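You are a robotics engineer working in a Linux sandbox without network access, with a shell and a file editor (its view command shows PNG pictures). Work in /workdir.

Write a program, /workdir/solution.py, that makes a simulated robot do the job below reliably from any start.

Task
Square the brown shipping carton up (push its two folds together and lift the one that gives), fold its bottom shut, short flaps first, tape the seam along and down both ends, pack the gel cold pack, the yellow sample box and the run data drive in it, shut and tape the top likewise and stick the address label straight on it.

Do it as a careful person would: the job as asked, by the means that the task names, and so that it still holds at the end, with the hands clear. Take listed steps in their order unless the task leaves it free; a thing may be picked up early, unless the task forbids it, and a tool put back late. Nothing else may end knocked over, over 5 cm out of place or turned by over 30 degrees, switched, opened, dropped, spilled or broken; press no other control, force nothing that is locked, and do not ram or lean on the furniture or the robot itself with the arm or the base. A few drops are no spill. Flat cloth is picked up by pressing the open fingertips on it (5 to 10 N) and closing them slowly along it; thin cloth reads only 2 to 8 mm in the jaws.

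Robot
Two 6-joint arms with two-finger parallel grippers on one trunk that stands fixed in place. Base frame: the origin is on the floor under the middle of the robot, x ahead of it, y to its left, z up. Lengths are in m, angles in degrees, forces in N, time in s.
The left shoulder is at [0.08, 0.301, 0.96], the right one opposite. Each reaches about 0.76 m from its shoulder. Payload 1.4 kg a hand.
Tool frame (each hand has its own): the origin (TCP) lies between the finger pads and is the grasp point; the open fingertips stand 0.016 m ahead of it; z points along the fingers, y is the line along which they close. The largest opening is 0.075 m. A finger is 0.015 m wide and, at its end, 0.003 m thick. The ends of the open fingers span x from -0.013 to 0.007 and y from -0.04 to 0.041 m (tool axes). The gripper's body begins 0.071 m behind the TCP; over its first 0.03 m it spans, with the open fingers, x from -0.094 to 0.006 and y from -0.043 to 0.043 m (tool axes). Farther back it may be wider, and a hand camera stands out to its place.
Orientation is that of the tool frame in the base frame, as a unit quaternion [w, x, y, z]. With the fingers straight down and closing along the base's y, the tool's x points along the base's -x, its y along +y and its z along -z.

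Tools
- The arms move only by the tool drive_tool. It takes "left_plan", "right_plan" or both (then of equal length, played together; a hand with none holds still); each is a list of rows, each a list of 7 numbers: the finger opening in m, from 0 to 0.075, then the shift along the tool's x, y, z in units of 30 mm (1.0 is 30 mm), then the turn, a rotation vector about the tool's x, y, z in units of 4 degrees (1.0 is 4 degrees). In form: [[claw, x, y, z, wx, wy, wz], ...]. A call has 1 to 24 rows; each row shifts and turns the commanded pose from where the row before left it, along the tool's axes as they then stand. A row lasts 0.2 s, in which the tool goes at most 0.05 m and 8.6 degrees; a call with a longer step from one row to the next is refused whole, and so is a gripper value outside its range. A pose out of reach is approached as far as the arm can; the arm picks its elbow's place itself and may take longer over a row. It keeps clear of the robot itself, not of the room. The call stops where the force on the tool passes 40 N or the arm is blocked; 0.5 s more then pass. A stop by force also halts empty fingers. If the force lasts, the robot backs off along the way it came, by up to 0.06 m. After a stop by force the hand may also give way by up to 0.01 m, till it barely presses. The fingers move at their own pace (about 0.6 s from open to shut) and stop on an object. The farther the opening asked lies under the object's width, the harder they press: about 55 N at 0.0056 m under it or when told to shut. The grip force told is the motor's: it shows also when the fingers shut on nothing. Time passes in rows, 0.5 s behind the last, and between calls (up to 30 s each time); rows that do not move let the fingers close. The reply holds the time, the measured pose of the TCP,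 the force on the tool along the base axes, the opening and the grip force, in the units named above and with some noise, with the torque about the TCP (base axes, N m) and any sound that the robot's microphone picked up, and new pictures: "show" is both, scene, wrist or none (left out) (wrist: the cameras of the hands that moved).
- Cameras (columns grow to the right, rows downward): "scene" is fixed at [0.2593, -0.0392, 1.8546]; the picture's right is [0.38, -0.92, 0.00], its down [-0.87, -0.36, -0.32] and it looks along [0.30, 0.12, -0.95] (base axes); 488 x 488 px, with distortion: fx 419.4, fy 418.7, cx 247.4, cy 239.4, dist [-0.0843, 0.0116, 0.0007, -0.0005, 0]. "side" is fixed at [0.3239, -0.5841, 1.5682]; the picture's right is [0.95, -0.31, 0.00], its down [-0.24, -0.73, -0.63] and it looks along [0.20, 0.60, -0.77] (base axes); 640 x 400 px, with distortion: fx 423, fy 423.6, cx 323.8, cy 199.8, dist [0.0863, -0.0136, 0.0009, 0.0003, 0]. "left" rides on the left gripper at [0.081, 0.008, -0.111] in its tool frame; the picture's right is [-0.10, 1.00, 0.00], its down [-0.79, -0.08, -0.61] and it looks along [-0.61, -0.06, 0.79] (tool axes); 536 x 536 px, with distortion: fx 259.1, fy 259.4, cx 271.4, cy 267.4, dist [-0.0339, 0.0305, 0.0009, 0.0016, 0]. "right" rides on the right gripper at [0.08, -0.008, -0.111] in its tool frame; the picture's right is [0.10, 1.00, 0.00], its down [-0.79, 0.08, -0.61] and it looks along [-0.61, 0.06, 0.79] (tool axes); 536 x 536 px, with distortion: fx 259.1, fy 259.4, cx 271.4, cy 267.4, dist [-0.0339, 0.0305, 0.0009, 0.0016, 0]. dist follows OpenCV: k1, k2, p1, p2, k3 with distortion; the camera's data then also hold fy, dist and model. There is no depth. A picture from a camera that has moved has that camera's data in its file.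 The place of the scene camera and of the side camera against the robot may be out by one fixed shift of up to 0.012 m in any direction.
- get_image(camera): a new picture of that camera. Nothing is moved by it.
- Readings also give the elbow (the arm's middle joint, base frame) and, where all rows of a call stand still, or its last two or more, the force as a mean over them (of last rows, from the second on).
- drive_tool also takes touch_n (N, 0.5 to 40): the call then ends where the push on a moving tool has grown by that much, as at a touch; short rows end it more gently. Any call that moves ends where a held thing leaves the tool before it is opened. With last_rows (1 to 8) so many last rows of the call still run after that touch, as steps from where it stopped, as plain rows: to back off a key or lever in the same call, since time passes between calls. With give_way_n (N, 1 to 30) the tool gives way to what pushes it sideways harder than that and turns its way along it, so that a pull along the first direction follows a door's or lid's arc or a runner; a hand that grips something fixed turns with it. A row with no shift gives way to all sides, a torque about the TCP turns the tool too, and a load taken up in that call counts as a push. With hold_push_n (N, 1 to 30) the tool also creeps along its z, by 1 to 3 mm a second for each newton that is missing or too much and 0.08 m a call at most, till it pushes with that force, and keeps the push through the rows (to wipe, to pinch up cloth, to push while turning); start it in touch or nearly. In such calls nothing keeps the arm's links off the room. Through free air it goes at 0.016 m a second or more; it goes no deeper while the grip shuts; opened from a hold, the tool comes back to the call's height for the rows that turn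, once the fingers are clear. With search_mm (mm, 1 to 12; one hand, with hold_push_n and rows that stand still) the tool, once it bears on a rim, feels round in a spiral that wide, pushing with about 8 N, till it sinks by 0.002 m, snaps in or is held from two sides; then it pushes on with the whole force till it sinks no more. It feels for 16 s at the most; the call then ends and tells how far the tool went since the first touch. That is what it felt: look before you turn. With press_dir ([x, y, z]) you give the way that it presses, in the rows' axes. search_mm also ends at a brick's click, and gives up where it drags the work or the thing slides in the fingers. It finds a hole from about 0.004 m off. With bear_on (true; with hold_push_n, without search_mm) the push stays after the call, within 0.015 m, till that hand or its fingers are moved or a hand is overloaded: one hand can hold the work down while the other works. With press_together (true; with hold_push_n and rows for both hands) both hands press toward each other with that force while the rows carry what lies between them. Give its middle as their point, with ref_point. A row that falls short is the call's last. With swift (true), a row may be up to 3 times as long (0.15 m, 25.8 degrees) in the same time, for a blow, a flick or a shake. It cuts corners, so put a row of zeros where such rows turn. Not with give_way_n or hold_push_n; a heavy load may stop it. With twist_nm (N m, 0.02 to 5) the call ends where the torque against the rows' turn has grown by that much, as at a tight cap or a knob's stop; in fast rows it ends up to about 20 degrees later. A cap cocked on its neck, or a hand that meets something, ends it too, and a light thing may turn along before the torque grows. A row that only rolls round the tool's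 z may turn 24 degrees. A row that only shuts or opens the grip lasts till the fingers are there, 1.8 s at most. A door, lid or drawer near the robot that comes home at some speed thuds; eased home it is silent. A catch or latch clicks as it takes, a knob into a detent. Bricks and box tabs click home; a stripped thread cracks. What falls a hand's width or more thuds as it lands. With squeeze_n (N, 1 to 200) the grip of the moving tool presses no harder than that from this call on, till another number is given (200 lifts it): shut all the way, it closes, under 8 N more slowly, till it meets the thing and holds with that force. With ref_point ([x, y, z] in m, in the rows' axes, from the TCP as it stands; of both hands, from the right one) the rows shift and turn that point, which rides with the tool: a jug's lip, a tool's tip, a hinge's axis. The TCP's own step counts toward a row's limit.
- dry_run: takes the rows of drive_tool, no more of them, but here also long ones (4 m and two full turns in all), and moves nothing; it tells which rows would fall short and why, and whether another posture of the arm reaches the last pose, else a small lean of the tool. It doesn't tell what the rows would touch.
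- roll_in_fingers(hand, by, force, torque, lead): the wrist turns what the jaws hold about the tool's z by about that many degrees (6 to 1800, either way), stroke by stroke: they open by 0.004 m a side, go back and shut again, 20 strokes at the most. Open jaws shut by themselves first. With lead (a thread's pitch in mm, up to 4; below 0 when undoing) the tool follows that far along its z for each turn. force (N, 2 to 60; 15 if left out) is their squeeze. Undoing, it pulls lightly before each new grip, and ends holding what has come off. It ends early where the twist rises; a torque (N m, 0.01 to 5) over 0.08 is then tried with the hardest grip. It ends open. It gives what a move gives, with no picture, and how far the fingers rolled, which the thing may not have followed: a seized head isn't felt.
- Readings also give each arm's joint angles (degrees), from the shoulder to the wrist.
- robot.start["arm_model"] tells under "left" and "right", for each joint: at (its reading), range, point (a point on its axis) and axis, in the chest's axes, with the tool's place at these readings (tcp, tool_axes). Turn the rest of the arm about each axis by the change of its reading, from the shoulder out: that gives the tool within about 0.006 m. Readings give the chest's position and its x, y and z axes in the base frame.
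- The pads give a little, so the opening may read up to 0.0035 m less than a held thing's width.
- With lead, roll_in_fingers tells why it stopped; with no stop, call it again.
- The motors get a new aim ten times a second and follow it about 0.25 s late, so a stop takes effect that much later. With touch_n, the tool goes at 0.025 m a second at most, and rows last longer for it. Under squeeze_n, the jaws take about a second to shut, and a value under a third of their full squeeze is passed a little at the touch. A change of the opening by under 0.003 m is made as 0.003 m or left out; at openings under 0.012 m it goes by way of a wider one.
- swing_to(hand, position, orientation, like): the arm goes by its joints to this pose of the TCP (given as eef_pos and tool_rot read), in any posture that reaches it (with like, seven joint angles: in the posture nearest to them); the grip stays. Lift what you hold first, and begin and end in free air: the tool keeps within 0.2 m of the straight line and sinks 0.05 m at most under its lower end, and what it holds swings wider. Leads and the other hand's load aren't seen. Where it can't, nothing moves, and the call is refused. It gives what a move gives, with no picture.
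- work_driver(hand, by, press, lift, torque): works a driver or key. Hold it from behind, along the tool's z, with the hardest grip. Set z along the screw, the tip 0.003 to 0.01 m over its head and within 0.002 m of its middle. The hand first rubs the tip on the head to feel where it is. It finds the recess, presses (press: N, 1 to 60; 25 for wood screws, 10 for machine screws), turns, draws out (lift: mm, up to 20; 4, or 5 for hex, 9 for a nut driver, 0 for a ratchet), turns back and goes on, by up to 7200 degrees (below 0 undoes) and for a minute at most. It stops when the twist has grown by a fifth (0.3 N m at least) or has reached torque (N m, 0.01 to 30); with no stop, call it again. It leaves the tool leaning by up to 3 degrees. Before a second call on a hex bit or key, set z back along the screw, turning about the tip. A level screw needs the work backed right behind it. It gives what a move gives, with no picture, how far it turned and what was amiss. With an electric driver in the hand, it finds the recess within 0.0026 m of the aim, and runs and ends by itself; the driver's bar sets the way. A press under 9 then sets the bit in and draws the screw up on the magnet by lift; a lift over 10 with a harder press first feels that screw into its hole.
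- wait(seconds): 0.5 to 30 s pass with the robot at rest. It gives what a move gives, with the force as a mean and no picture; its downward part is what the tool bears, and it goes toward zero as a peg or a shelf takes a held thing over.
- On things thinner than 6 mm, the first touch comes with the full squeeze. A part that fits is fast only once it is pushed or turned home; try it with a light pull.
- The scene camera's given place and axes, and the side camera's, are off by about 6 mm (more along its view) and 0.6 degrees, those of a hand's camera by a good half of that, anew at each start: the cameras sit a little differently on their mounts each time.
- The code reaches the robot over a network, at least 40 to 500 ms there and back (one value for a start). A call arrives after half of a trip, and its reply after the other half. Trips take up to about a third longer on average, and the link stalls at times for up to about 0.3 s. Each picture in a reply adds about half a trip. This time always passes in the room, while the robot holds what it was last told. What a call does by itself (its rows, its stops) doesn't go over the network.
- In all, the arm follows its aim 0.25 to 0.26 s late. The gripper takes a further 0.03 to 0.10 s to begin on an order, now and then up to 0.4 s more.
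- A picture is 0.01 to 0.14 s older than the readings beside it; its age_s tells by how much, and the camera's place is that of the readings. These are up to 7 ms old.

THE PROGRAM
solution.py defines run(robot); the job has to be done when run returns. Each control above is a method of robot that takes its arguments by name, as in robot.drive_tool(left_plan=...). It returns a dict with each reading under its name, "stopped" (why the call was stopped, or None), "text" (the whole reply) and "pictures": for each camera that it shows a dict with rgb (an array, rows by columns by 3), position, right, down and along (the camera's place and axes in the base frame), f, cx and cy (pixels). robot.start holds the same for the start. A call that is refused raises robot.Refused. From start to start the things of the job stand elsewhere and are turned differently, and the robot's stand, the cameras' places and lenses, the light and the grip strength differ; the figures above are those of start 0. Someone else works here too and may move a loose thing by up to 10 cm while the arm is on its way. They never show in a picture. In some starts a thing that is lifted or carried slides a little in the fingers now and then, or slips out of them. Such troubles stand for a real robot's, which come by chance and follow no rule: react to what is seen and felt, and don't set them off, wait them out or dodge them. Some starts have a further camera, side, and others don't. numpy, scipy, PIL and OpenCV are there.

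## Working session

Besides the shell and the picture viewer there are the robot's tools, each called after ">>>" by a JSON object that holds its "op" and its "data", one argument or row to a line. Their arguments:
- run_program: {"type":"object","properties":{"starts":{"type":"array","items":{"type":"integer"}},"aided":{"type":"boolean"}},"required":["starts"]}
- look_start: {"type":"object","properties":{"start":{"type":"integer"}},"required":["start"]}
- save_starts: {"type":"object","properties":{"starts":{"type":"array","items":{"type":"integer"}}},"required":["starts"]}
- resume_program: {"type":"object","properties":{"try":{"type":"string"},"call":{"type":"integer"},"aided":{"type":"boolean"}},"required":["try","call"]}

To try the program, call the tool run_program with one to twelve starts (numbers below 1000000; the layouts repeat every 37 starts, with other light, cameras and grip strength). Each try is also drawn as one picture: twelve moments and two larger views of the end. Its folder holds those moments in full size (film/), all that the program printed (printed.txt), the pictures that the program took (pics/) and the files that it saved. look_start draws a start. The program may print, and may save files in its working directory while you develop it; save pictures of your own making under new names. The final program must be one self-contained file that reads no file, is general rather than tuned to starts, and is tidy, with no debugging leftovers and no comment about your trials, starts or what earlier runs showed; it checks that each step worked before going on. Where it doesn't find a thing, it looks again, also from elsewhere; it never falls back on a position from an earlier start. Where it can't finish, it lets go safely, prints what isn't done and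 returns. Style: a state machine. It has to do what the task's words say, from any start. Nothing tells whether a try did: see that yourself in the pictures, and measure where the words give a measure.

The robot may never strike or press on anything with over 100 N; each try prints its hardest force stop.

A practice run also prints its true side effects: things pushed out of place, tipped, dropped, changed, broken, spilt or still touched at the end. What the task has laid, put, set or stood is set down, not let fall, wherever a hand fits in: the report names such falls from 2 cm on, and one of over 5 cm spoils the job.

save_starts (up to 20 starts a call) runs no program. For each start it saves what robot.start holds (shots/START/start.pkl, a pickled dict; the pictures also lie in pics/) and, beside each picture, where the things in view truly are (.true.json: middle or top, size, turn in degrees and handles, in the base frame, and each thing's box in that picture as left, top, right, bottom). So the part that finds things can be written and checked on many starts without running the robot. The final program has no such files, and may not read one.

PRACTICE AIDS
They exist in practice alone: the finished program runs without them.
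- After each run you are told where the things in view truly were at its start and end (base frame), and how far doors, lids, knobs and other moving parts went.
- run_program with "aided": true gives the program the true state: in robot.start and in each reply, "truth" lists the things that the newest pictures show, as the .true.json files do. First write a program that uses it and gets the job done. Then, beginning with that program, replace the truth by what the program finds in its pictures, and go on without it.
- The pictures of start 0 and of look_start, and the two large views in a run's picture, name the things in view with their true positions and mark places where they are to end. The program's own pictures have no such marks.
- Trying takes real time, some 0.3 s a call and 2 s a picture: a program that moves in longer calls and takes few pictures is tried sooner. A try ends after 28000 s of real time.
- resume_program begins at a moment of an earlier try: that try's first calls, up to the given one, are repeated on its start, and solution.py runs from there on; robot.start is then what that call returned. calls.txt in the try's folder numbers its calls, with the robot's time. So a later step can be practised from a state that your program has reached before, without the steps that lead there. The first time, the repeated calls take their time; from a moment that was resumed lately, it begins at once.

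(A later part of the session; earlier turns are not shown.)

```bash
cd /workdir && cat src/kin.py src/cam.py src/room.py
```

```text
import math
import numpy as np
import cv2
from scipy.spatial.transform import Rotation

SIDES = ("left", "right")
SIGN = {"left": 1.0, "right": -1.0}
UP = np.array([0.0, 0.0, 1.0])
Q_LOW = np.array([-148.0, -88.0, 2.0, -88.0, 2.0, -118.0])
Q_HIGH = np.array([173.0, 118.0, 175.0, 88.0, 178.0, 118.0])
STIFFNESS = np.array([80.0, 80.0, 80.0, 10.0, 10.0, 10.0])
STICTION = np.array([0.22, 0.6, 0.5, 0.55, 0.3, 0.3])
TIP = np.array([0.0, 0.0, 0.016])
WRIST_TO_TCP = np.array([0.044, 0.0, 0.1663])


def vec(*a):
    return np.array(a, float)


def unit(v):
    v = np.asarray(v, float)
    return v / np.linalg.norm(v)


def rot(axis, deg):
    return Rotation.from_rotvec(unit(axis) * math.radians(deg)).as_matrix()


def rx(deg):
    c, s = math.cos(math.radians(deg)), math.sin(math.radians(deg))
    return np.array([[1, 0, 0], [0, c, -s], [0, s, c]])


def ry(deg):
    c, s = math.cos(math.radians(deg)), math.sin(math.radians(deg))
    return np.array([[c, 0, s], [0, 1, 0], [-s, 0, c]])


def rz(deg):
    c, s = math.cos(math.radians(deg)), math.sin(math.radians(deg))
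    return np.array([[c, -s, 0], [s, c, 0], [0, 0, 1]])


def rotvec(R):
    return Rotation.from_matrix(R).as_rotvec()


def from_rotvec(v):
    return Rotation.from_rotvec(v).as_matrix()


def angle_of(R):
    return math.degrees(math.acos(max(-1.0, min(1.0, (np.trace(R) - 1) / 2))))


def wrap(deg, period=360.0):
    return (deg + period / 2) % period - period / 2


def pose(p, R=None):
    T = np.eye(4)
    T[:3, 3] = p
    if R is not None:
        T[:3, :3] = R
    return T


def inv(T):
    return pose(-T[:3, :3].T @ T[:3, 3], T[:3, :3].T)


def apply(T, p):
    return np.asarray(p, float) @ T[:3, :3].T + T[:3, 3]


def axes(z, x):
    """Orientation with this z axis and an x axis as near as may be to the given one."""
    z = unit(z)
    x = unit(np.asarray(x, float) - z * np.dot(x, z))
    return np.column_stack([x, np.cross(z, x), z])


def moved(T, shift):
    return pose(T[:3, 3] + np.asarray(shift, float), T[:3, :3])


def tip_at(p, R):
    """The tool pose that has the ends of the fingers at p."""
    return pose(np.asarray(p, float) - R @ TIP, R)


def aim(yaw, pitch, roll=0.0):
    """The tool's orientation: heading, lean of the fingers outward from straight down, and roll."""
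    return rz(yaw) @ ry(180 - pitch) @ rz(roll)


def heading(v):
    return math.degrees(math.atan2(v[1], v[0]))


def sin(deg):
    return math.sin(math.radians(deg))


def cos(deg):
    return math.cos(math.radians(deg))


def blend(A, B, t):
    R = A[:3, :3] @ from_rotvec(rotvec(A[:3, :3].T @ B[:3, :3]) * t)
    return pose(A[:3, 3] * (1 - t) + B[:3, 3] * t, R)


def spins(axis, deg):
    """Rotation matrices about the x, y or z axis (0, 1, 2) for an array of angles."""
    c, s = np.cos(np.radians(deg)), np.sin(np.radians(deg))
    i, j = (axis + 1) % 3, (axis + 2) % 3
    R = np.zeros((len(c), 3, 3))
    R[:, axis, axis], R[:, i, i], R[:, j, j], R[:, j, i], R[:, i, j] = 1, c, c, s, -s
    return R


def arm_points(side, Q):
    """Shoulder, elbow, wrist pitch joint, wrist centre and tool pose for rows of joint angles."""
    s, Q = SIGN[side], np.atleast_2d(Q)
    Y = spins(2, -s * Q[:, 0])
    shoulder = vec(0.06, 0.3 * s, 0.96) + Y @ vec(0.02, 0, 0)
    elbow = shoulder + Y @ spins(1, Q[:, 1]) @ vec(0, 0, 0.264)
    pitch = elbow + Y @ spins(1, Q[:, 1] + Q[:, 2]) @ vec(-0.06, 0, 0.245)
    C = Y @ spins(1, Q[:, 1] + Q[:, 2] + Q[:, 3])
    wrist = pitch + C @ vec(0, 0, 0.074)
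    T = np.tile(np.eye(4), (len(Q), 1, 1))
    T[:, :3, :3] = C @ spins(0, s * (90 - Q[:, 4])) @ spins(2, -s * Q[:, 5])
    T[:, :3, 3] = wrist + T[:, :3, :3] @ WRIST_TO_TCP
    return shoulder, elbow, pitch, wrist, T


def fk(side, q):
    return arm_points(side, q)[4][0]


def ik_rows(side, T):
    """Joint angles for a stack of tool poses and their least distance from a limit (below 0: out of reach)."""
    s = SIGN[side]
    w = T[:, :3, 3] - T[:, :3, :3] @ WRIST_TO_TCP - vec(0.06, 0.3 * s, 0.96)
    yaw = np.degrees(np.arctan2(w[:, 1], w[:, 0]))
    M = spins(2, -yaw) @ T[:, :3, :3]
    c = wrap(np.degrees(np.arctan2(M[:, 0, 2], M[:, 2, 2])) - 135) + 135
    beta = np.degrees(np.arcsin(np.clip(-M[:, 1, 2], -1, 1)))
    gamma = np.degrees(np.arctan2(M[:, 1, 0], M[:, 1, 1]))
    r = np.hypot(w[:, 0], w[:, 1]) - 0.02 - 0.074 * np.sin(np.radians(c))
    h = w[:, 2] - 0.074 * np.cos(np.radians(c))
    upper, fore, kink = 0.264, math.hypot(0.06, 0.245), math.degrees(math.atan2(0.06, 0.245))
    d = np.hypot(r, h)
    bend = np.arccos(np.clip((d * d - upper ** 2 - fore ** 2) / (2 * upper * fore), -1, 1))
    a = np.degrees(np.arctan2(r, h) - np.arctan2(fore * np.sin(bend), upper + fore * np.cos(bend)))
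    b = np.degrees(bend) + kink
    Q = np.column_stack([-s * yaw, a, b, c - a - b, 90 - s * beta, -s * gamma])
    return Q, np.minimum(np.minimum(Q - Q_LOW, Q_HIGH - Q).min(1), (upper + fore - 0.004 - d) * 1000)


def ik(side, T):
    Q, margin = ik_rows(side, T[None])
    return Q[0], margin[0]


def jacobian(side, q):
    """Shift (m) and turn (rad) of the tool per radian of each joint."""
    T = arm_points(side, np.vstack([q, q + 0.01 * np.eye(6)]))[4]
    D = T[1:, :3, :3] @ T[0, :3, :3].T
    return np.vstack([(T[1:, :3, 3] - T[0, :3, 3]).T, D[:, 2, 1], D[:, 0, 2], D[:, 1, 0]]) / math.radians(0.01)


class Camera:
    """A picture with its lens and its place in the base frame."""

    def __init__(self, pic):
        self.rgb = np.asarray(pic["rgb"])
        self.h, self.w = self.rgb.shape[:2]
        R = np.column_stack([pic["right"], pic["down"], pic["along"]]).astype(float)
        u, _, vt = np.linalg.svd(R)
        self.T = pose(np.asarray(pic["position"], float), u @ vt)
        self.K = np.array([[pic["f"], 0, pic["cx"]], [0, pic.get("fy", pic["f"]), pic["cy"]], [0, 0, 1.0]])
        self.dist = np.asarray(pic.get("dist", np.zeros(5)), float)

    def project(self, points, T=None):
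        """Pixels of base-frame points, and which of them lie inside the picture."""
        p = apply(inv(self.T if T is None else T), points)
        z = np.maximum(p[..., 2], 1e-4)
        x, y = np.clip(p[..., 0] / z, -3, 3), np.clip(p[..., 1] / z, -3, 3)
        k1, k2, p1, p2, k3 = self.dist
        r2 = x * x + y * y
        gain = 1 + r2 * (k1 + r2 * (k2 + r2 * k3))
        u = self.K[0, 0] * (x * gain + 2 * p1 * x * y + p2 * (r2 + 2 * x * x)) + self.K[0, 2]
        v = self.K[1, 1] * (y * gain + p1 * (r2 + 2 * y * y) + 2 * p2 * x * y) + self.K[1, 2]
        widest = 1.5 * (self.w ** 2 + self.h ** 2) / (2 * self.K[0, 0]) ** 2
        seen = (p[..., 2] > 0.01) & (r2 < widest) & (u >= 0) & (v >= 0) & (u <= self.w - 1) & (v <= self.h - 1)
        return np.stack([u, v], -1), seen

    def rays(self, pixels):
        pixels = np.asarray(pixels, float).reshape(-1, 1, 2)
        n = cv2.undistortPoints(pixels, self.K, self.dist).reshape(-1, 2)
        d = np.column_stack([n, np.ones(len(n))]) @ self.T[:3, :3].T
        return d / np.linalg.norm(d, axis=1, keepdims=True)

    def on_level(self, pixels, z):
        d = self.rays(pixels)
        return self.T[:3, 3] + d * ((z - self.T[2, 3]) / d[:, 2])[:, None]

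    def sample(self, points, image=None):
        """Colours at a two-dimensional array of points."""
        uv, seen = self.project(points)
        uv = np.clip(uv, -10, 2000).astype(np.float32)
        return cv2.remap(self.rgb if image is None else image, uv[..., 0], uv[..., 1], cv2.INTER_LINEAR), seen


def hand_balls(opening):
    """Balls (x, y, z, radius in the tool frame) that fill the gripper; the first four are the fingers' ends."""
    y = opening / 2
    pairs = [(-0.003, y + 0.002, 0.008, 0.008), (-0.010, y + 0.002, -0.015, 0.014), (-0.008, y, -0.048, 0.016),
             (-0.042, y, -0.052, 0.018), (-0.018, 0.019, -0.090, 0.027), (-0.070, 0.019, -0.090, 0.027)]
    balls = [(x, s * side, z, r) for x, side, z, r in pairs for s in (1, -1)]
    return np.array(balls + [(-0.044, 0, -0.125, 0.036), (0.081, 0, -0.111, 0.022), (0.03, 0, -0.122, 0.014)])


class Room:
    """What stands around the arms, as named blocks, and how far the arms keep from it."""

    def __init__(self):
        self.blocks = {}
        self.put("stand", pose((0.0, 0, 0.85)), (0.29, 0.84, 0.09))
        self.load = {side: np.zeros((0, 4)) for side in SIDES}

    def put(self, name, T, size):
        self.blocks[name] = (inv(T), np.asarray(size, float) / 2)

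    def drop(self, *prefixes):
        self.blocks = {name: b for name, b in self.blocks.items() if not name.startswith(prefixes)}

    def swap(self, prefix, blocks):
        self.drop(prefix)
        for i, (T, size) in enumerate(blocks):
            self.put("%s %d" % (prefix, i), T, size)

    def balls(self, side, Q, opening):
        shoulder, elbow, pitch, wrist, T = arm_points(side, Q)
        hand = np.vstack([hand_balls(opening), self.load[side]])
        links = [wrist, pitch] + [elbow + (pitch - elbow) * t for t in (0, 0.25, 0.5, 0.75)]
        links += [shoulder + (elbow - shoulder) * t for t in (0.72, 0.48, 0.24, 0)]
        centres = np.einsum("nij,mj->nmi", T[:, :3, :3], hand[:, :3]) + T[:, None, :3, 3]
        radii = np.r_[hand[:, 3], 0.043, 0.043, 0.05, 0.042, 0.036, 0.036, 0.04, 0.04, 0.04, 0.052]
        return np.concatenate([centres, np.stack(links, 1)], 1), radii

    def distance(self, points, skip=()):
        """Signed distance of points from the nearest block."""
        least = np.full(points.shape[:-1], 1.0)
        for name, (back, half) in self.blocks.items():
            if not name.startswith(skip):
                d = np.abs(apply(back, points)) - half
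                least = np.minimum(least, np.linalg.norm(np.maximum(d, 0), axis=-1) + np.minimum(d.max(-1), 0))
        return least

    def clearance(self, side, Q, opening, other=None, skip=(), touch=()):
        """Least gap for each row of joint angles; only the fingers' ends may meet the blocks in touch."""
        centres, radii = self.balls(side, Q, opening)
        gap = self.distance(centres, skip) - radii
        if touch:
            gap[:, :4] = self.distance(centres[:, :4], skip + touch) - radii[:4]
        gap = gap[:, :-1].min(1)
        if other is not None:
            apart = np.linalg.norm(centres[:, :, None] - other[0][:, None], axis=-1) - radii[:, None] - other[1]
            gap = np.minimum(gap, apart.min((1, 2)))
        return gap

    def route(self, side, start, goal, opening, other):
        """Joint angles to pass through from start to goal, clear of the room and of the other arm."""
        ends = np.maximum(self.clearance(side, np.array([start, goal]), opening, other), -0.02) - 0.004

        def cost(nodes):
            Q = np.vstack([np.linspace(a, b, int(np.abs(b - a).max() / 2.5) + 2) for a, b in zip(nodes, nodes[1:])])
            steps = np.linalg.norm(np.diff(arm_points(side, Q)[4][:, :3, 3], axis=0), axis=1)
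            gone = np.r_[0, np.cumsum(steps)]
            wanted = np.minimum(0.035, np.minimum(ends[0] + 0.2 * gone, ends[1] + 0.2 * (gone[-1] - gone)))
            short = max(0.0, (wanted - self.clearance(side, Q, opening, other)).max())
            turn = sum(np.abs(b - a).max() for a, b in zip(nodes, nodes[1:]))
            return gone[-1] + turn / 300 + (1 + 100 * short if short else 0), short

        def raised(q, by):
            return np.clip(q - by * vec(0, 1, 0.35, -0.6, 0, 0), Q_LOW + 3, Q_HIGH - 3)

        best = [start, goal]
        least, short = cost(best)
        if not short:
            return best
        random = np.random.default_rng(0)
        for n in range(260):
            if n < 16:
                middle = [raised(start, (0, 12, 25, 45)[n % 4]), raised(goal, (0, 12, 25, 45)[n // 4])]
            else:
                around = best[1:-1] if n % 2 and len(best) > 2 else [raised(start, 25), raised(goal, 25)]
                spread = random.choice([6, 15, 30])
                middle = [np.clip(q + random.normal(0, spread, 6), Q_LOW + 3, Q_HIGH - 3) for q in around]
            value, lack = cost([start, *middle, goal])
            if value < least:
                best, least, short = [start, *middle, goal], value, lack
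            if not short and n >= 15:
                break
        return best if short < 0.015 else None
```

```bash
cd /workdir && cat src/rig.py src/touch.py
```

```text
class GiveUp(Exception):
    """The job can't be carried on."""


def read_pose(reply, side):
    w, x, y, z = reply[side + "_tool_rot"]
    return pose(reply[side + "_eef_pos"], Rotation.from_quat([x, y, z, w]).as_matrix())


def other_side(side):
    return SIDES[side == "left"]


def both(make):
    return {side: make(side) for side in SIDES}


def paces(A, B, step, turn):
    """In how many steps of at most this length and turn one pose is reached from the other."""
    D = inv(A) @ B
    return max(1, math.ceil(max(np.linalg.norm(D[:3, 3]) / step, angle_of(D[:3, :3]) / turn) - 1e-6))


class Arms:
    """Moves both arms through poses in the base frame, allowing for their softness and friction."""

    def __init__(self, robot, room):
        self.robot, self.room, self.reply = robot, room, robot.start
        self.told, self.sent = both(self.at), both(self.at)
        self.claw = both(lambda side: 0.075)
        self.tip = both(lambda side: TIP)
        self.weight = both(lambda side: (0.0, TIP))
        self.lead = both(lambda side: np.zeros(6))
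        self.trim = both(lambda side: np.zeros(6))
        self.unsure = set()
        self.heard = []

    def at(self, side):
        return read_pose(self.reply, side)

    def force(self, side):
        return np.array(self.reply[side + "_wrist_force"], float)

    def width(self, side):
        return self.reply[side + "_grip_width"]

    def joints(self, side):
        return ik(side, self.at(side))[0]

    def balls(self, side):
        return self.room.balls(side, self.joints(side), self.width(side))

    def point(self, side, T=None):
        """Where the working point of a hand is: the fingers' ends or the tip of what it holds."""
        return apply(self.at(side) if T is None else T, self.tip[side])

    def carry(self, side, balls=(), weight=0.0, middle=TIP, tip=TIP):
        """Note what a hand holds, in its tool frame."""
        self.room.load[side] = np.reshape(balls, (-1, 4))
        self.weight[side], self.tip[side] = (weight, middle), tip

    def call(self, name, **arguments):
        reply = getattr(self.robot, name)(**arguments)
        self.heard += [line for line in reply["text"].split("\n") if "heard" in line]
        if name != "get_image":
            self.reply = reply
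        return reply

    def past_friction(self, side, T):
        """A command, led on by the dead band of each joint in the way that the joint turns."""
        q, margin = ik(side, T)
        band = STICTION * (1 + 0.12 * self.weight[side][0])
        self.lead[side] = np.clip(self.lead[side] + 2 * (q - ik(side, self.told[side])[0]), -band, band)
        self.told[side] = T
        return fk(side, np.clip(q + self.lead[side], Q_LOW + vec(0, 0, 24, 0, 0, 0), Q_HIGH))

    def row(self, side, T):
        step, self.sent[side] = inv(self.sent[side]) @ T, T
        return [float(v) for v in (self.claw[side], *(step[:3, 3] / 0.03), *(np.degrees(rotvec(step[:3, :3])) / 4))]

    def play(self, paths, **options):
        """One row for each commanded pose. False if the arms were stopped or fell short."""
        rows = {side: [] for side in paths}
        for i in range(max(len(path) for path in paths.values())):
            legs = {side: (self.sent[side], self.past_friction(side, path[min(i, len(path) - 1)]))
                    for side, path in paths.items()}
            count = max(paces(a, b, 0.0495, 8.5) for a, b in legs.values())
            for side, (a, b) in legs.items():
                rows[side] += [self.row(side, blend(a, b, (k + 1) / count)) for k in range(count)]
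        for first in range(0, max(map(len, rows.values())), 24):
            reply = self.call("drive_tool", **{side + "_plan": rows[side][first:first + 24] for side in rows}, **options)
            if reply["stopped"] or "out of reach" in reply["text"]:
                for side in paths:
                    self.told[side] = self.sent[side] = self.at(side)
                self.unsure.update(SIDES)
                return False
        return True

    def command(self, side, T, force=(0, 0, 0)):
        """What to tell the soft arm so that it stands at T with its load, the working point pushing with a force."""
        weight, middle = self.weight[side]
        q = ik(side, T)[0]
        loads = [(np.asarray(force, float), self.point(side, T)), (weight * UP, apply(T, middle))]
        wrench = sum(np.r_[f, np.cross(p - T[:3, 3], f)] for f, p in loads)
        return fk(side, q + self.trim[side] + np.degrees(jacobian(side, q).T @ wrench / STIFFNESS))

    def move(self, targets, step=0.02, turn=6.0, **options):
        """Straight through a pose or a list of poses for each hand, keeping pace; a pose may come with a force."""
        stages = {side: [self.command(side, *(t if isinstance(t, tuple) else (t,))) for t in (T if isinstance(T, list) else [T])]
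                  for side, T in targets.items()}
        paths = {side: [self.told[side]] for side in stages}
        for i in range(max(len(poses) for poses in stages.values())):
            legs = {side: (paths[side][-1], poses[min(i, len(poses) - 1)]) for side, poses in stages.items()}
            count = max(paces(a, b, step, turn) for a, b in legs.values())
            for side, (a, b) in legs.items():
                paths[side] += [blend(a, b, (k + 1) / count) for k in range(count)]
        return self.play({side: path[1:] for side, path in paths.items()}, **options)

    def left_over(self, targets):
        return {side: self.point(side, T) - self.point(side) for side, T in targets.items()}

    def settle(self, targets, within=0.003, tries=2):
        """In free air, bring the hands to these poses as the readings have them."""
        self.move(targets)
        for _ in range(tries):
            astray = {side: targets[side] for side, v in self.left_over(targets).items() if np.linalg.norm(v) > within}
            if not astray:
                break
            for side, T in astray.items():
                self.trim[side] += 0.8 * np.clip(ik(side, T)[0] - self.joints(side), -3, 3)
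            self.move(astray)

    def spring(self, side):
        """The force with which the working point bears on things, judged by the arm's lag, and its give per newton."""
        now = self.at(side)
        free = self.point(side, self.command(side, now))
        give = np.column_stack([self.point(side, self.command(side, now, f)) - free for f in np.eye(3)])
        lag = self.point(side, self.told[side]) - free
        return np.linalg.solve(give + 0.0002 * np.eye(3), lag), give

    def push(self, targets, ways, least, most, step=0.012):
        """Toward a pose for each hand, its push along a way kept between two forces. Gives the way left to go."""
        stages = {}
        for side, T in targets.items():
            (force, give), way = self.spring(side), unit(ways[side])
            push, soft = np.clip(force @ way, least, most), way @ give @ way
            ahead = self.left_over(targets)[side] @ way
            stages[side] = moved(T, way * (np.clip(ahead, (least - push) * soft, (most - push) * soft) - ahead)), push * way
        self.move(stages, step)
        return {side: v @ unit(ways[side]) for side, v in self.left_over(targets).items()}

    def hold(self, seconds):
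        self.call("wait", seconds=max(0.5, seconds))

    def grip(self, side, opening, **options):
        self.claw[side] = opening
        return self.play({side: [self.told[side]]}, **options)

    def anchor(self, side):
        """After a stop the commanded pose is known only roughly: set it afresh, in free air."""
        q = np.clip(ik(side, self.sent[side])[0], Q_LOW + 1, Q_HIGH - 1)
        T = fk(side, q)
        x, y, z, w = Rotation.from_matrix(T[:3, :3]).as_quat()
        try:
            self.call("swing_to", hand=side, position=T[:3, 3].tolist(), orientation=[w, x, y, z],
                      like=np.insert(q, 2, 0).tolist())
        except self.robot.Refused:
            return
        self.sent[side] = T
        self.unsure.discard(side)

    def route(self, side, goal, speed):
        start = np.clip(self.joints(side), Q_LOW, Q_HIGH)
        opening = max(self.claw[side], self.width(side))
        nodes = self.room.route(side, start, ik(side, goal)[0], opening, self.balls(other_side(side)))
        if nodes is None:
            return None
        Q = np.vstack([np.linspace(a, b, int(np.abs(b - a).max() / 0.5) + 2) for a, b in zip(nodes, nodes[1:])])
        T = arm_points(side, Q)[4]
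        turns = np.degrees(np.linalg.norm(rotvec(T[1:, :3, :3] @ T[:-1, :3, :3].transpose(0, 2, 1)), axis=1))
        effort = np.maximum.reduce([np.linalg.norm(np.diff(T[:, :3, 3], axis=0), axis=1) / 0.042, turns / 7.2,
                                    np.abs(np.diff(Q, axis=0)).max(1) / 10])
        gone = np.r_[0, np.cumsum(effort / speed + 1e-9)]
        marks = np.linspace(0, gone[-1], math.ceil(gone[-1]) + 1)[1:]
        return np.column_stack([np.interp(marks, gone, Q[:, j]) for j in range(6)])

    def go(self, targets, speed=1.0):
        """Through free air to a pose for each hand, round whatever is in the way."""
        targets = dict(targets)
        while targets:
            routes = {side: self.route(side, T, speed) for side, T in targets.items()}
            routes = {side: Q for side, Q in routes.items() if Q is not None}
            if not routes:
                raise GiveUp("there is no free way for the %s arm" % " or ".join(targets))
            if len(routes) == 2:
                count = max(len(Q) for Q in routes.values())
                left, right = (routes[side][np.minimum(np.arange(count), len(routes[side]) - 1)] for side in SIDES)
                moving = self.room.balls("right", right, self.claw["right"])
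                if self.room.clearance("left", left, self.claw["left"], moving, skip=("",)).min() < 0.03:
                    del routes["right"]
            for side in routes:
                self.trim[side] = np.zeros(6)
            if not self.play({side: [self.command(side, T) for T in arm_points(side, Q)[4]] for side, Q in routes.items()}):
                return False
            for side in routes:
                del targets[side]
                if side in self.unsure:
                    self.anchor(side)
        return True


TIP_CORNERS = np.array([(x, y, 0.016) for x in (-0.009, 0.006) for y in (-0.003, 0.003)])
ATTITUDES = np.array([aim(yaw, pitch) @ rz(roll) for pitch in range(0, 101, 10)
                      for yaw in np.arange(-180, 180, 12 / max(sin(pitch), 1 / 30)) for roll in range(0, 360, 20)])


def poses(points, R):
    T = np.tile(np.eye(4), (len(R), 1, 1))
    T[:, :3, :3], T[:, :3, 3] = R, points
    return T


def touching(R, point, normal):
    """Tool poses, one for each orientation, that have the foremost corner of the shut fingers on a surface."""
    corners = TIP_CORNERS @ R.transpose(0, 2, 1)
    depth = -corners @ normal
    weight = np.exp((depth - depth.max(1, keepdims=True)) / 0.001)
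    return poses(point - (corners * weight[..., None]).sum(1) / weight.sum(1, keepdims=True), R)


class Touch:
    """A place for the fingertips on a surface, with the carton's blocks then and how the hand has turned by then."""

    def __init__(self, point, normal, blocks=None, turn=np.eye(3)):
        self.point, self.normal, self.blocks, self.turn = point, unit(normal), blocks, turn

    def off(self, gap):
        return Touch(self.point + gap * self.normal, self.normal, self.blocks, self.turn)

    def poses(self, R):
        return touching(self.turn @ R, self.point, self.normal)

    def pose(self, R):
        return self.poses(R[None])[0]

    def pressed(self, R, push, lift=0.0):
        return self.pose(R), lift * UP - push * self.normal


def rate(room, side, stacks, opening, blocks=None, others=None, touch=("carton",)):
    """For each candidate, how well the arm takes all of its poses: 1 with ample reach and room, below 0 not at all."""
    kept = room.blocks
    solved = [ik_rows(side, T) for T in stacks]
    value = np.min([margin for _, margin in solved], 0) / 15
    for i, (Q, _) in enumerate(solved):
        alive = value > min(0.0, value.max() - 0.3)
        if blocks and blocks[i]:
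            room.swap("carton", blocks[i])
        gap = room.clearance(side, Q[alive], opening, others[i] if others else None, touch=touch)
        value[alive] = np.minimum(value[alive], gap / 0.02)
        value[~alive] -= 1
    room.blocks = kept
    return value


def attitude(room, side, touches, now, others=None, pads=False):
    """The orientation in which the shut fingers best follow these touches, and its rating.

    The bare ends of the fingers glide on card. With pads, the hand leans so that the corner of a pad bears instead.
    """
    facing = np.array([-t.normal @ t.turn @ ATTITUDES for t in touches])
    usable = (facing[..., 2] > -0.1).all(0)
    if pads:
        lean = np.degrees(np.arctan2(np.abs(facing[..., 1]), facing[..., 2]))
        usable = ((lean > 42) & (lean < 54) & (np.abs(facing[..., 0]) > 0.2)).all(0)
    R, square = ATTITUDES[usable], facing[:, usable, 2].min(0)
    value = rate(room, side, [t.poses(R) for t in touches], 0.0, [t.blocks for t in touches], others)
    near = np.einsum("nij,ij->n", R, now) / 3
    best = np.argmax(np.minimum(value, 1) + 0.6 * np.minimum(square, 0.7) + 0.15 * near)
    return R[best], value[best]


def attitudes(arms, touches, pads=False):
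    """An orientation for each hand, with the two arms clear of each other."""
    best = None
    for order in (SIDES, SIDES[::-1]):
        found, worst, others = {}, math.inf, None
        for side in order:
            found[side], value = attitude(arms.room, side, touches[side], arms.told[side][:3, :3], others, pads)
            worst = min(worst, value)
            others = [arms.room.balls(side, ik(side, t.pose(found[side]))[0], 0.0) for t in touches[side]]
        if best is None or worst > best[1]:
            best = found, worst
        if worst > 0.7:
            break
    return best


HALF = vec(0.089, 0.124, 0.0505)
FLAP = 0.085
ENDS = {"left": 1, "right": 3}


def hinge(B, k):
    """Frame of an upper flap's crease (x outward, z up): k counts the walls round, the even ones being long."""
    return B @ pose((0, 0, 0), rz(90 * k)) @ pose((0.122, 0, 0.047) if k % 2 else (0.087, 0, 0.0505))


def carton_blocks(B, flaps=(0, 0, 0, 0), legs=FLAP):
    """The walls, with the lower flaps if these stand open, and the upper flaps at their angles."""
    blocks = []
    for k, angle in enumerate(flaps):
        H, width, height = hinge(B, k), 0.174 if k % 2 else 0.244, 0.101 + legs
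        blocks.append((H @ pose((0, 0, -height / 2)), (0.004, width, height)))
        blocks.append((H @ pose((0, 0, 0), ry(-angle)) @ pose((0, 0, FLAP / 2)), (0.004, width - 0.006, FLAP)))
    return blocks


def on_wall(B, k, height, along=0.0, blocks=None, turn=0.0):
    H = hinge(B, k)
    return Touch(apply(H, (0.002, along, height - (0.047 if k % 2 else 0.0505))), H[:3, 0], blocks, rz(turn))


def on_flap(B, k, angle, radius, along=0.0, blocks=None, turn=0.0):
    F = hinge(B, k) @ pose((0, 0, 0), ry(-angle))
    return Touch(apply(F, (0.002, along, radius)), F[:3, 0], blocks, rot(F[:3, 1], -turn))
```

```bash
cd /workdir && cat src/x0.py src/x1.py src/x2.py src/e21.py src/e22.py src/e25.py lib.py b.sh r.sh l.sh m.sh tab.py
```

```text
import json, pickle, time
from PIL import Image
LOG = open('log.txt', 'w')
def log(*a):
    print(*[np.round(x, 3).tolist() if isinstance(x, np.ndarray) else (round(float(x), 3) if isinstance(x, float) else x) for x in a], file=LOG, flush=True)

class Rig(Arms):
    """Arms with logging and the truth"""
    def __init__(s, robot, room=None):
        Arms.__init__(s, robot, room or Room()); s.n = 0; s.npic = 0; s.T = {}
        if 'SAVED' in globals():
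            s.n = SAVED['n']; s.T = SAVED['T']; s.unsure = set(SIDES)
            for k in SIDES: s.told[k] = s.sent[k] = np.array(SAVED[k][0]); s.claw[k] = SAVED[k][1]
        s.take(s.reply)
    def take(s, r):
        for t in r.get('truth', []): s.T[t['name'].replace('brown shipping carton ', '')] = t
    def call(s, name, **a):
        r = Arms.call(s, name, **a); s.n += 1; s.take(r)
        extra = [l for l in r['text'].split('\n') if not l.startswith(('time', 'left_', 'right_', 'chest', 'stops so')) and 'allow a turn' not in l]
        if extra and name != 'get_image': log('  >>#%d' % s.n, [e[:200] for e in extra])
        for c, p in (r.get('pictures') or {}).items():
            s.npic += 1; Image.fromarray(p['rgb']).save('p%03d_%s.png' % (s.npic, c))
            pickle.dump(dict({k: v for k, v in p.items() if k != 'rgb'}, r={k: v for k, v in s.reply.items() if k not in ('pictures', 'arm_model')}, T=s.T, cmd=s.told, n=s.n), open('p%03d_%s.pkl' % (s.npic, c), 'wb'))
        return r
    def play(s, paths, **kw):
        for k, p in paths.items():
            m = [ik(k, T)[1] for T in p]
            if min(m) < 0: log('!! margin #%d' % (s.n + 1), k, float(min(m)), ik(k, p[int(np.argmin(m))])[0].round())
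        return Arms.play(s, paths, **kw)
    def stat(s, tag='', sides=SIDES):
        log(tag, '#%d' % s.n, *[x for k in sides for x in (k[0], s.at(k)[:3, 3], 'F', s.force(k).round(), 'w', s.width(k))])
    def pic(s, *cams):
        return [s.call('get_image', camera=c)['pictures'][c] for c in cams]
    def box(s, tag=''):
        T = s.T; c = T.get('brown shipping carton', {})
        f = lambda n: T[n]['now'] if n in T else None
        log('  BOX', tag, '#%d' % s.n, c.get('centre'), c.get('yaw'), c.get('tilt'), 'wall', s.ang(), 'bot', [f(n + ' bottom flap') for n in ('left', 'right', 'front', 'back')], 'top', [f(n + ' top flap') for n in ('left', 'right', 'front', 'back')])
    def ang(s): return round(180 - s.T['back wall']['now'], 1)
    def lying(s):
        w = s.T['back wall']; R = rz(heading(-np.array(w['axis'])))
        return pose(vec(*w['centre'][:2], 0.74) + 0.17 * cos(s.ang()) * R[:, 1], R)
    def boxframe(s):
        """centre of the squared box: x toward the top flaps, y toward the left wall, z toward the back wall"""
        w = s.T['back wall']; X = -unit(w['axis']); d = np.array(w['centre']) - w['pivot']; Y = unit(d - X * (d @ X))
        if 'back bottom flap' in s.T: Y = -unit(s.T['back bottom flap']['axis']) if abs(np.array(s.T['back bottom flap']['axis']) @ Y) > 0.998 else Y
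        R = axes(np.cross(X, Y), X); return pose(np.array(w['centre']) - R @ vec(0, 0.085 * cos(s.ang()) * -1, 0.087), R)
    def standing(s):
        t = s.T['inside']; return pose(vec(*t['top'][:2], 0.74), rz(wrap(t['yaw'] + 90 - 20, 180) + 20))
    def B(s, z=0.1355): return s.standing() @ pose((0, 0, z))
    def att(s, touches):
        R, v = attitudes(s, touches); log('!! att' if v < 0.3 else 'att', float(v), *[x for k in SIDES for x in (k[0], R[k][:, 2].round(2), R[k][:, 0].round(2))]); return R
    def assume(s, B): s.T['inside'] = dict(top=B[:3, 3].tolist(), yaw=heading(B[:3, 0]) - 90)
    def gun(s):
        t = s.T['blue tape gun']; return pose(t['handles'][0], rz(heading(np.array(t['centre']) - t['handles'][0]) - 10.5))
    def mark(s, tag):
        s.hold(0.5); log('MARK', tag, s.n)
        open('mark_%s.json' % tag, 'w').write(repr(dict({k: (s.sent[k].round(6).tolist(), s.claw[k]) for k in SIDES}, n=s.n, T=s.T)))
    def furnish(s):
        r = s.room; T = s.T
        r.put('table', pose((0.7, 0, 0.69)), (1.0, 2, 0.1))
        for n, t in T.items():
            if 'size' in t and 'centre' in t and 'carton' not in n and 'gun' not in n and 'board' not in n: r.put(n, pose(t['centre'], rz(t['yaw'])), t['size'])
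        if 'address label' in T:
            t = T['address label']; r.put('feeder', pose(vec(*t['centre'][:2], 0.782), rz(t['yaw'] + 90)) @ pose((0.026, 0, 0)), (0.12, 0.12, 0.075))
        if 'carton leaflet' in T:
            t = T['carton leaflet']; P = pose(vec(*t['centre'][:2], 0.74), rz(t['yaw'] + 90))
            for i in range(3): r.put('leaflet%d' % i, P @ pose((0.03 * i, 0, 0.044 + 0.088 * i)), (0.19 - 0.06 * i, 0.42, 0.088))
        if 'blue tape gun' in T and T['blue tape gun']['centre'][2] < 0.79:
            G = s.gun(); r.put('gun handle', G, (0.13, 0.024, 0.035)); r.put('gun roll', G @ pose((0.127, 0.026, 0)), (0.1, 0.1, 0.058)); r.put('gun nose', G @ pose((0.21, -0.02, 0)), (0.08, 0.05, 0.058))
        else: r.drop('gun')

CAM = {'left': pose([0.081, 0.008, -0.111], axes([-0.61, -0.06, 0.79], [-0.10, 1.0, 0])), 'right': pose([0.08, -0.008, -0.111], axes([-0.61, 0.06, 0.79], [0.10, 1.0, 0]))}

GUN_BALLS = np.array([(-0.045, 0, 0, 0.022), (0, 0, 0, 0.02), (0.05, 0, 0, 0.025), (0.19, -0.008, 0, 0.034), (0.228, -0.028, 0.011, 0.019), (0.228, -0.028, -0.011, 0.019)]
                     + [(0.127 + 0.025 * cos(a), 0.026 + 0.025 * sin(a), 0, 0.035) for a in range(0, 360, 72)])
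NATURAL = pose((0.012, 0, -0.008), axes([0, 0, -1], [-1, 0, 0]))
REVERSED = pose((0.03, 0, -0.008), axes([0, 0, -1], [1, 0, 0]))
ROLLER = vec(0.235, -0.033, 0)
def holding(g, grasp):
    if grasp is None: return g.carry('right')
    b = inv(grasp); g.carry('right', np.column_stack([apply(b, GUN_BALLS[:, :3]), GUN_BALLS[:, 3]]), 4.3, apply(b, (0.11, 0.005, 0)), apply(b, ROLLER) if grasp is REVERSED else TIP)
def take_gun(g, grasp):
    G = g.gun(); g.furnish(); g.claw['right'] = 0.06
    g.go(dict(right=moved(G @ grasp, (0, 0, 0.07)))); g.settle(dict(right=moved(G @ grasp, (0, 0, 0.04)))); g.settle(dict(right=G @ grasp))
    g.grip('right', 0, squeeze_n=200); g.stat('shut', ['right']); g.room.drop('gun')
    holding(g, grasp)
    g.move(dict(right=moved(G @ grasp, (0, 0, 0.08))), step=0.015); log('lifted off by', g.left_over(dict(right=moved(G @ grasp, (0, 0, 0.08))))['right'])
def put_gun(g, grasp, G):
    g.go(dict(right=moved(G @ grasp, (0, 0, 0.08)))); g.settle(dict(right=moved(G @ grasp, (0, 0, 0.025)))); log('trim', g.trim['right']); g.move(dict(right=moved(G @ grasp, (0, 0, -0.005))), step=0.008)
    holding(g, None); g.trim['right'] *= 0; g.move(dict(right=g.at('right')), step=0.008); g.grip('right', 0.06); g.move(dict(right=moved(g.at('right'), (0, 0, 0.09))))
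def gun_at(B, y, z, psi, x=0.0):
    """tool pose with the roller's middle at (x, y, z) of the box frame"""
    G = pose((x, y, z), rx(-psi) @ axes([-1, 0, 0], [0, 0, -1])) @ pose(-ROLLER)
    return B @ G @ REVERSED
TOP = 0.0525
def hold_pose(B, y, z, pitch=30): return Touch(apply(B, (0, y, TOP + z)), UP).pose(B[:3, :3] @ aim(-90, pitch))
def view(g, side, point, along, d):
    T = np.tile(np.eye(4), (len(ATTITUDES), 1, 1)); T[:, :3, :3] = ATTITUDES
    T[:, :3, 3] = point - ATTITUDES @ apply(CAM[side], (0, 0, d)); like = ATTITUDES @ CAM[side][:3, 2] @ unit(along); T, like = T[like > 0.6], like[like > 0.6]
    v = rate(g.room, side, [T], 0.075, None, [g.balls(other_side(side))]); i = np.argmax(np.minimum(v, 1) + 2 * like); log('view', float(v[i]), float(like[i]))
    g.go({side: T[i]}); g.pic(side)

TABLE = 0.74
def pick(g, name, side='left'):
    t = g.T[name]; c = np.array(t['centre']); size = t['size']; g.room.drop(name)
    opts = np.array([(p, tl, r) for p in range(-60, 61, 10) for tl in (0, 5, -5, 10, -10, 15, -15) for r in (0, 180)], float)
    R = np.array([rz(t['yaw']) @ rx(tl) @ aim(0, p, r) for p, tl, r in opts])
    low = (np.array([(x, y, 0.016) for x in (-0.013, 0.007) for y in (-0.04, 0.04)]) @ R.transpose(0, 2, 1))[..., 2].min(1)
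    P = np.tile(c, (len(R), 1)); P[:, 2] = np.maximum(c[2] + 0.004, c[2] - size[2] / 2 + 0.004 - low)
    v = rate(g.room, side, [poses(P + 0.02 * UP, R), poses(P + 0.07 * UP, R)], 0.075, None, [g.balls(other_side(side))] * 2)
    i = np.argmax(np.minimum(v, 0.4) * 3 - np.abs(opts[:, 0]) / 80 - np.abs(opts[:, 1]) / 20 + 0.02 * np.einsum('nij,ij->n', R, g.told[side][:3, :3])); T = pose(P[i], R[i]); log('pick', name, opts[i], float(v[i]))
    g.room.put(name, pose(c, rz(t['yaw'])), size); g.claw[side] = 0.075
    g.go({side: moved(T, 0.07 * UP)}); g.settle({side: moved(T, 0.05 * UP)}); g.pic(side); g.move({side: T}, step=0.012); g.room.drop(name)
    g.grip(side, 0, squeeze_n=12); g.hold(0.5); log('width', g.width(side), g.reply[side + '_finger_force'])
    I = inv(T) @ pose(c, rz(t['yaw']) @ rx(opts[i, 1]))
    g.carry(side, [(*apply(I, (x, 0, 0)), 0.03) for x in (-0.035, 0, 0.035)], 1.0); g.move({side: moved(T, 0.07 * UP)}, step=0.012); g.pic(side); log('up', g.width(side), g.T[name]['centre'], g.T[name]['tilt'], g.at(side)[:3, 3])
    return I, P[i, 2] - (c[2] - size[2] / 2)
def place(g, name, B, I, height, across, floor, side='left'):
    opts = np.array([(h, p, tl, p2, tl2) for h in (90, -90) for p in range(-15, 16, 5) for tl in range(-12, 13, 4) for p2 in range(-30, 31, 15) for tl2 in (-15, 0, 15)], float)
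    ori = lambda h, p, tl: B[:3, :3] @ rz(h) @ rx(tl) @ aim(0, p)
    end = vec(*apply(B, (across, 0, 0))[:2], TABLE + 0.007 + floor + height); top = vec(*apply(B, (across / 2, 0, 0))[:2], TABLE + 0.25)
    S = [poses(end + (top - end) * t, np.array([ori(h, p + p2 * t * t, tl + tl2 * t * t) for h, p, tl, p2, tl2 in opts])) for t in (1, 0.75, 0.5, 0.25, 0)]
    room = Room(); room.swap('carton', carton_blocks(B, legs=0)); v = rate(room, side, S, 0.066, None, [g.balls(other_side(side))] * 5, touch=())
    level = np.degrees(np.arccos(np.clip((S[-1] @ I)[:, 2, 2], -1, 1))); i = np.argmax(np.minimum(v, 0.6) - level / 60 - np.abs(opts[:, 3:]).sum(1) / 500); log('place', opts[i], float(v[i]), level[i])
    def show(tag): g.pic(side, 'scene'); t = g.T[name]; log(tag, '#%d' % g.n, apply(inv(B), t['centre']), t['tilt'], t['foot_top_z'], apply(inv(B), g.at(side)[:3, 3]), g.spring(side)[0].round(), g.width(side), apply(inv(B), g.T['inside']['top']))
    g.room.swap('carton', carton_blocks(B, legs=0)); g.go({side: S[0][i]}); g.settle({side: S[0][i]}); show('over')
    g.move({side: [s[i] for s in S[1:4]]}, step=0.015); show('in')
    g.move({side: [S[4][i], (S[4][i], -2 * UP)]}, step=0.008); show('down')
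    g.carry(side); g.move({side: g.at(side)}); g.grip(side, 0.068, squeeze_n=200); show('open')
    g.move({side: [s[i] for s in S[3::-1]]}); show('out')
def fold(g, B, K, rest, start, end, legs, limit=16):
    def bl(a):
        fl = [rest] * 4
        for k in SIDES: fl[K[k]] = a
        return carton_blocks(B, fl, legs)
    P = lambda k, a: on_flap(B, K[k], a, np.interp(a, [0, 30, 90, 130], [0.064, 0.062, 0.058, 0.05]), 0, bl(a), 0.3 * min(a, 120))
    R = g.att(both(lambda k: [P(k, start).off(0.025)] + [P(k, a) for a in np.linspace(start, min(end, 125), 3)]))
    g.room.swap('carton', bl(start)); g.claw = both(lambda k: 0.0)
    g.go(both(lambda k: P(k, start).off(0.025).pose(R[k]))); g.settle(both(lambda k: P(k, start).off(0.012).pose(R[k])))
    for a in range(start + 15, end + 1, 15):
        for i in range(3):
            e = g.push(both(lambda k: P(k, a).pose(R[k])), both(lambda k: -P(k, a).normal), 0, limit)
            g.pic('scene'); log(a, *[x for k in SIDES for x in (e[k], (B[:3, :3].T @ g.spring(k)[0]).round())], [g.T[n + (' bottom' if legs else ' top') + ' flap']['now'] for n in ('left', 'right', 'front', 'back')], apply(inv(B), g.T['inside']['top'])[:2])
            if max(e.values()) < 0.008: break
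    g.pic('side')
    g.move(both(lambda k: [P(k, a).off(0.005).pose(R[k]) for a in np.linspace(end, 0.55 * end, 4)] + [P(k, 0.55 * end).off(0.035).pose(R[k])])); g.pic('scene', 'side'); g.box('free')

def pinch(h,dip,flip): return pose((-0.047,-0.028*np.clip(h/50,-1,1),0),aim(h,90-dip,90*flip))
def run(robot):
    g = Rig(robot); g.furnish(); B = g.B(); g.room.swap('carton', carton_blocks(B, [90] * 4))
    def show(tag):
        g.pic('right', 'scene'); t = g.T['address label']; log(tag, '#%d' % g.n, t['centre'], t['yaw'], t['tilt'], t['size'], t.get('foot_top_z'), g.at('right')[:3, 3], g.width('right'), g.spring('right')[0].round())
    t = g.T['address label']; L = pose(t['centre'], rz(t['yaw'] + 90)); G = pinch(-75, 22, -1); P = L @ G; back = -unit(P[:3, 2] * vec(1, 1, 0))
    g.claw['right'] = 0.045; g.go(dict(right=moved(P, 0.05 * back))); g.settle(dict(right=moved(P, 0.04 * back))); show('pre')
    g.settle(dict(right=P)); show('in'); g.mark('pinch'); g.grip('right', 0, squeeze_n=30); g.hold(0.5); show('shut')
    for d, z in ((0.02, 0.01), (0.06, 0.02), (0.1, 0.04)):
        g.move(dict(right=moved(P, -d * L[:3, 0] + z * UP)), step=0.008); show(d)
    g.mark('held')
    for turn in (90, -90):
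        Q = B @ pose((-0.045, 0, TOP), rz(turn)) @ G
        if ik('right', Q)[1] > 0: break
    g.go(dict(right=moved(Q, (0, 0, 0.08)))); show('over'); g.pic('side')
    for z in (0.045, 0.03, 0.015, 0.008):
        g.move(dict(right=moved(Q, (0, 0, z))), step=0.008); show(z)
    g.grip('right', 0.015); show('open'); back = -unit(Q[:3, 2] * vec(1, 1, 0))
    for d in (0.015, 0.035, 0.07):
        g.move(dict(right=moved(Q, 0.014 * UP + d * back)), step=0.008); show(d)
    g.pic('side'); g.box()

def carry(g, B, E, x, z, lift, flip):
    """two fingertips on the short walls"""
    turn = wrap(heading(E[:3, 0]) - heading(B[:3, 0]))
    def P(k, t, h, share):
        F = moved(blend(B, E, t), h * UP)
        return on_wall(F, ENDS[k], z, -SIGN[k] * x, [(F @ pose((x, 0, z)), (0.26, 0.248, 0.26))] if flip else carton_blocks(F, [90] * 4), share * t * turn)
    found = [(attitudes(g, both(lambda k: [P(k, 0, 0, s).off(0.025), P(k, 0, 0, s), P(k, 0.5, lift, s), P(k, 1, 0, s), P(k, 1, 0, s).off(0.025)]), True), s) for s in (1,)]
    (R, v), s = max(found, key=lambda f: f[0][1]); log('carry', float(v), s, *[a for k in SIDES for a in (P(k, 0, 0, s).normal @ R[k],)])
    g.room.swap('carton', carton_blocks(B, [90] * 4)); g.claw = both(lambda k: 0.0)
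    def show(tag):
        g.pic('scene'); F = g.boxframe() @ pose((0, 0, 0), ry(-90))
        log(tag, '#%d' % g.n, 'ang', math.degrees(math.atan2(F[2, 0], F[2, 2])), F[:3, 3], *[a for k in SIDES for a in (apply(inv(F), g.point(k)), (B[:3, :3].T @ g.spring(k)[0]).round())])
    g.go(both(lambda k: P(k, 0, 0, s).off(0.025).pose(R[k]))); g.settle(both(lambda k: P(k, 0, 0, s).off(0.012).pose(R[k]))); show('pre')
    g.move(both(lambda k: [P(k, 0, 0, s).pose(R[k]), P(k, 0, 0, s).pressed(R[k], 6.5)]), step=0.008); show('held')
    g.move(both(lambda k: [P(k, t, lift, s).pressed(R[k], 6.5, 0.55) for t in np.linspace(0, 1, 5)]), step=0.008, turn=3)
    for i in range(6 if flip else 1): show(i); g.hold(0.5)
    g.move(both(lambda k: P(k, 1, -0.006, s).pressed(R[k], 6.5)), step=0.008); show('down')
    g.move(both(lambda k: [P(k, 1, 0, s).pose(R[k]), P(k, 1, 0, s).off(0.025).pose(R[k])]), step=0.008); show('free'); g.pic('side'); g.box()
def run(robot):
    g = Rig(robot); g.furnish(); B = g.B()
    carry(g, B, pose((0.47, 0.1, B[2, 3]), rz(15)), 0, 0.015, 0.015, False)
    B = g.B(); carry(g, B, pose((0.45, 0.07, B[2, 3] - 0.012), B[:3, :3]), 0.007, -0.028, 0.08, True); g.mark("flipped")
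    if abs(g.T['inside']['top'][2] - 0.748) > 0.01: return
    g.room.swap('carton', carton_blocks(g.B(0.0535), legs=0)); g.go(dict(right=pose((0.35, -0.25, 1.0), aim(0, 20))))
    for name, across, floor in (('gel cold pack', 0.034, 0), ('yellow sample box', -0.034, 0), ('run data drive', 0.034, 0.024)):
        I, h = pick(g, name); place(g, name, g.B(0.0535), I, h, across, floor)
    g.mark('packed')
    fold(g, g.B(0.0535), ENDS, 0, 0, 120, 0); g.mark('short')
    fold(g, g.B(0.0535), dict(left=0, right=2), 70, 0, 90, 0); g.mark('long')

def run(robot):
    g = Rig(robot); g.furnish(); c = g.T['brown shipping carton']; F = pose(vec(*c['centre'][:2], 0.75), rz(c['yaw'] + 90)) @ pose((0, -0.085, 0))
    g.room.put('low', pose((0.7, 0, 0.75)), (1, 2, 0.2)); g.room.put('far', pose((1.1, 0, 0.75)), (1, 2, 0.6)); g.pic('scene', 'side')
    rnd = np.random.default_rng(1); d = vec(-sin(17), 0, cos(17))
    for side in SIDES:
        o = other_side(side); g.go({o: pose((0.25, SIGN[o] * 0.55, 1.0), aim(SIGN[o] * 50, 10))}); g.pic('scene', 'side')
        dist = rnd.uniform(0.3, 0.45, len(ATTITUDES)); ray = ATTITUDES @ d
        T = poses(F[:3, 3] - ray * dist[:, None] - ATTITUDES @ CAM[side][:3, 3], ATTITUDES)[ray[:, 2] < -0.5]
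        T = T[rate(g.room, side, [T], 0.075, None, [g.balls(o)], touch=()) > 0.5]; Q = ik_rows(side, T)[0] * vec(1.5, 1.5, 1, 1, 1, 0.4)
        chosen = [0]
        while len(chosen) < 20: chosen.append(int(np.argmax(np.linalg.norm(Q[:, None] - Q[chosen], axis=2).min(1))))
        q = g.joints(side) * vec(1.5, 1.5, 1, 1, 1, 0.4)
        while chosen:
            i = min(chosen, key=lambda j: np.linalg.norm(Q[j] - q)); chosen.remove(i); q = Q[i]
            try: g.go({side: T[i]})
            except GiveUp: continue
            g.hold(0.5); g.pic(side)
import os
for f in ('kin','cam','room','rig','touch','x1'): exec(open('/workdir/src/%s.py'%f).read())
import pickle,glob,json
np.set_printoptions(precision=3,suppress=True,linewidth=200)
def pk(run,i): return pickle.load(open(glob.glob(f'/workdir/runs/{run}_*/p{int(i):03d}_*.pkl')[0],'rb'))
from tab import truth
def start(s): return pickle.load(open(f'/workdir/shots/{s}/start.pkl','rb'))
def grid_img(ims,cols,name='a'):
    h=max(i.shape[0] for i in ims); w=max(i.shape[1] for i in ims)
    ims=[cv2.copyMakeBorder(np.ascontiguousarray(i),0,h-i.shape[0]+1,0,w-i.shape[1]+1,0) for i in ims]
    while len(ims)%cols: ims.append(ims[0]*0)
    cv2.imwrite(f'/workdir/v/{name}.png',np.vstack([np.hstack(ims[i:i+cols]) for i in range(0,len(ims),cols)])[...,::-1])
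def tag(im,t): im=np.ascontiguousarray(im); cv2.putText(im,str(t),(3,14),0,.5,(255,255,0),1); return im
def cam(run,i):
    d=pk(run,i); f=glob.glob(f'/workdir/runs/{run}_*/p{int(i):03d}_*.png')[0]; d['rgb']=cv2.imread(f)[...,::-1].copy(); return Camera(d),d
def cuboid(T,size):
    P=apply(T,np.array([(x,y,z) for x in(-.5,.5) for y in(-.5,.5) for z in(-.5,.5)])*size)
    return [(P[i],P[j]) for i in range(8) for j in range(i) if bin(i^j).count('1')==1]
def draw(im,c,segs,col=(255,0,0),k=1,T=None):
    for a,b in segs:
        uv,ok=c.project(np.linspace(a,b,8),T)
        for i in range(7):
            if ok[i] and ok[i+1]: cv2.line(im,tuple((((uv[i]+.5)*k-.5)*16).astype(int)),tuple((((uv[i+1]+.5)*k-.5)*16).astype(int)),col,1,cv2.LINE_AA,4)
    return im
#!/bin/sh
cd /workdir; cat src/kin.py src/room.py src/rig.py src/touch.py src/x0.py "$@" > solution.py; python3 -m py_compile solution.py
#!/bin/bash
# r.sh RUN mark files... : build with the commanded poses of that mark
cd /workdir; m=$(cat runs/$1_*/mark_$2.json); shift 2; (cat src/kin.py src/room.py src/rig.py src/touch.py src/x0.py; echo "SAVED = $m"; cat "$@") > solution.py; python3 -m py_compile solution.py; echo "$m" | grep -o "'n': [0-9]*"
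#!/bin/bash
cd /workdir; d=$(ls -d runs/${1}* | tail -1); echo $d; sed 's/ w 0.075//g; s/\.0,/,/g; s/\.0\]/]/g; s/, / /g; s/-0 /0 /g; s/None/-/g; s/ 0\./ ./g; s/\[0\./[./g' $d/log.txt | cut -c1-250
#!/bin/bash
# m.sh run cols scale ids...   (ids: numbers of my own pictures, or a camera name for all of it)
cd /workdir; d=$(ls -d runs/$1_*); c=$2; s=$3; shift 3; f=""
for i in "$@"; do if [[ $i =~ ^[0-9]+$ ]]; then f="$f $(ls $d/p$(printf %03d $i)_*.png)"; else f="$f $(ls $d/p[0-9]*_$i.png)"; fi; done
python3 mont.py v/a.png $c $s $f
import json,glob,pickle,numpy as np
def truth(s):
    T={}
    for f in glob.glob(f'shots/{s}/pics/*.true.json'):
        for t in json.load(open(f))['things']: T.setdefault(t['name'],t)
    return T
if __name__=='__main__':
  for s in range(37):
    T=truth(s); st=pickle.load(open(f'shots/{s}/start.pkl','rb'))
    def f(n):
        t=T.get(n)
        if not t: return '-'
        return '(%.2f %.2f %.3f %4d)'%(*t['centre'],t['yaw'])
    c=T.get('brown shipping carton',{'size':0})
    print(s,'C',f('brown shipping carton'),c['size'],T.get('brown shipping carton inside',{}).get('size'),'G',f('blue tape gun'),'L',f('address label'),'gel',f('gel cold pack'),'y',f('yellow sample box'),'d',f('run data drive'),'side' in st['pictures'],np.round(st['pictures']['scene']['position'],2))
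  print(set(n for s in range(37) for n in truth(s)))
  for n in ['gel cold pack','yellow sample box','run data drive','blue tape gun','address label']:
    print(n,set(tuple(truth(s)[n]['size']) for s in range(37) if n in truth(s)))
```

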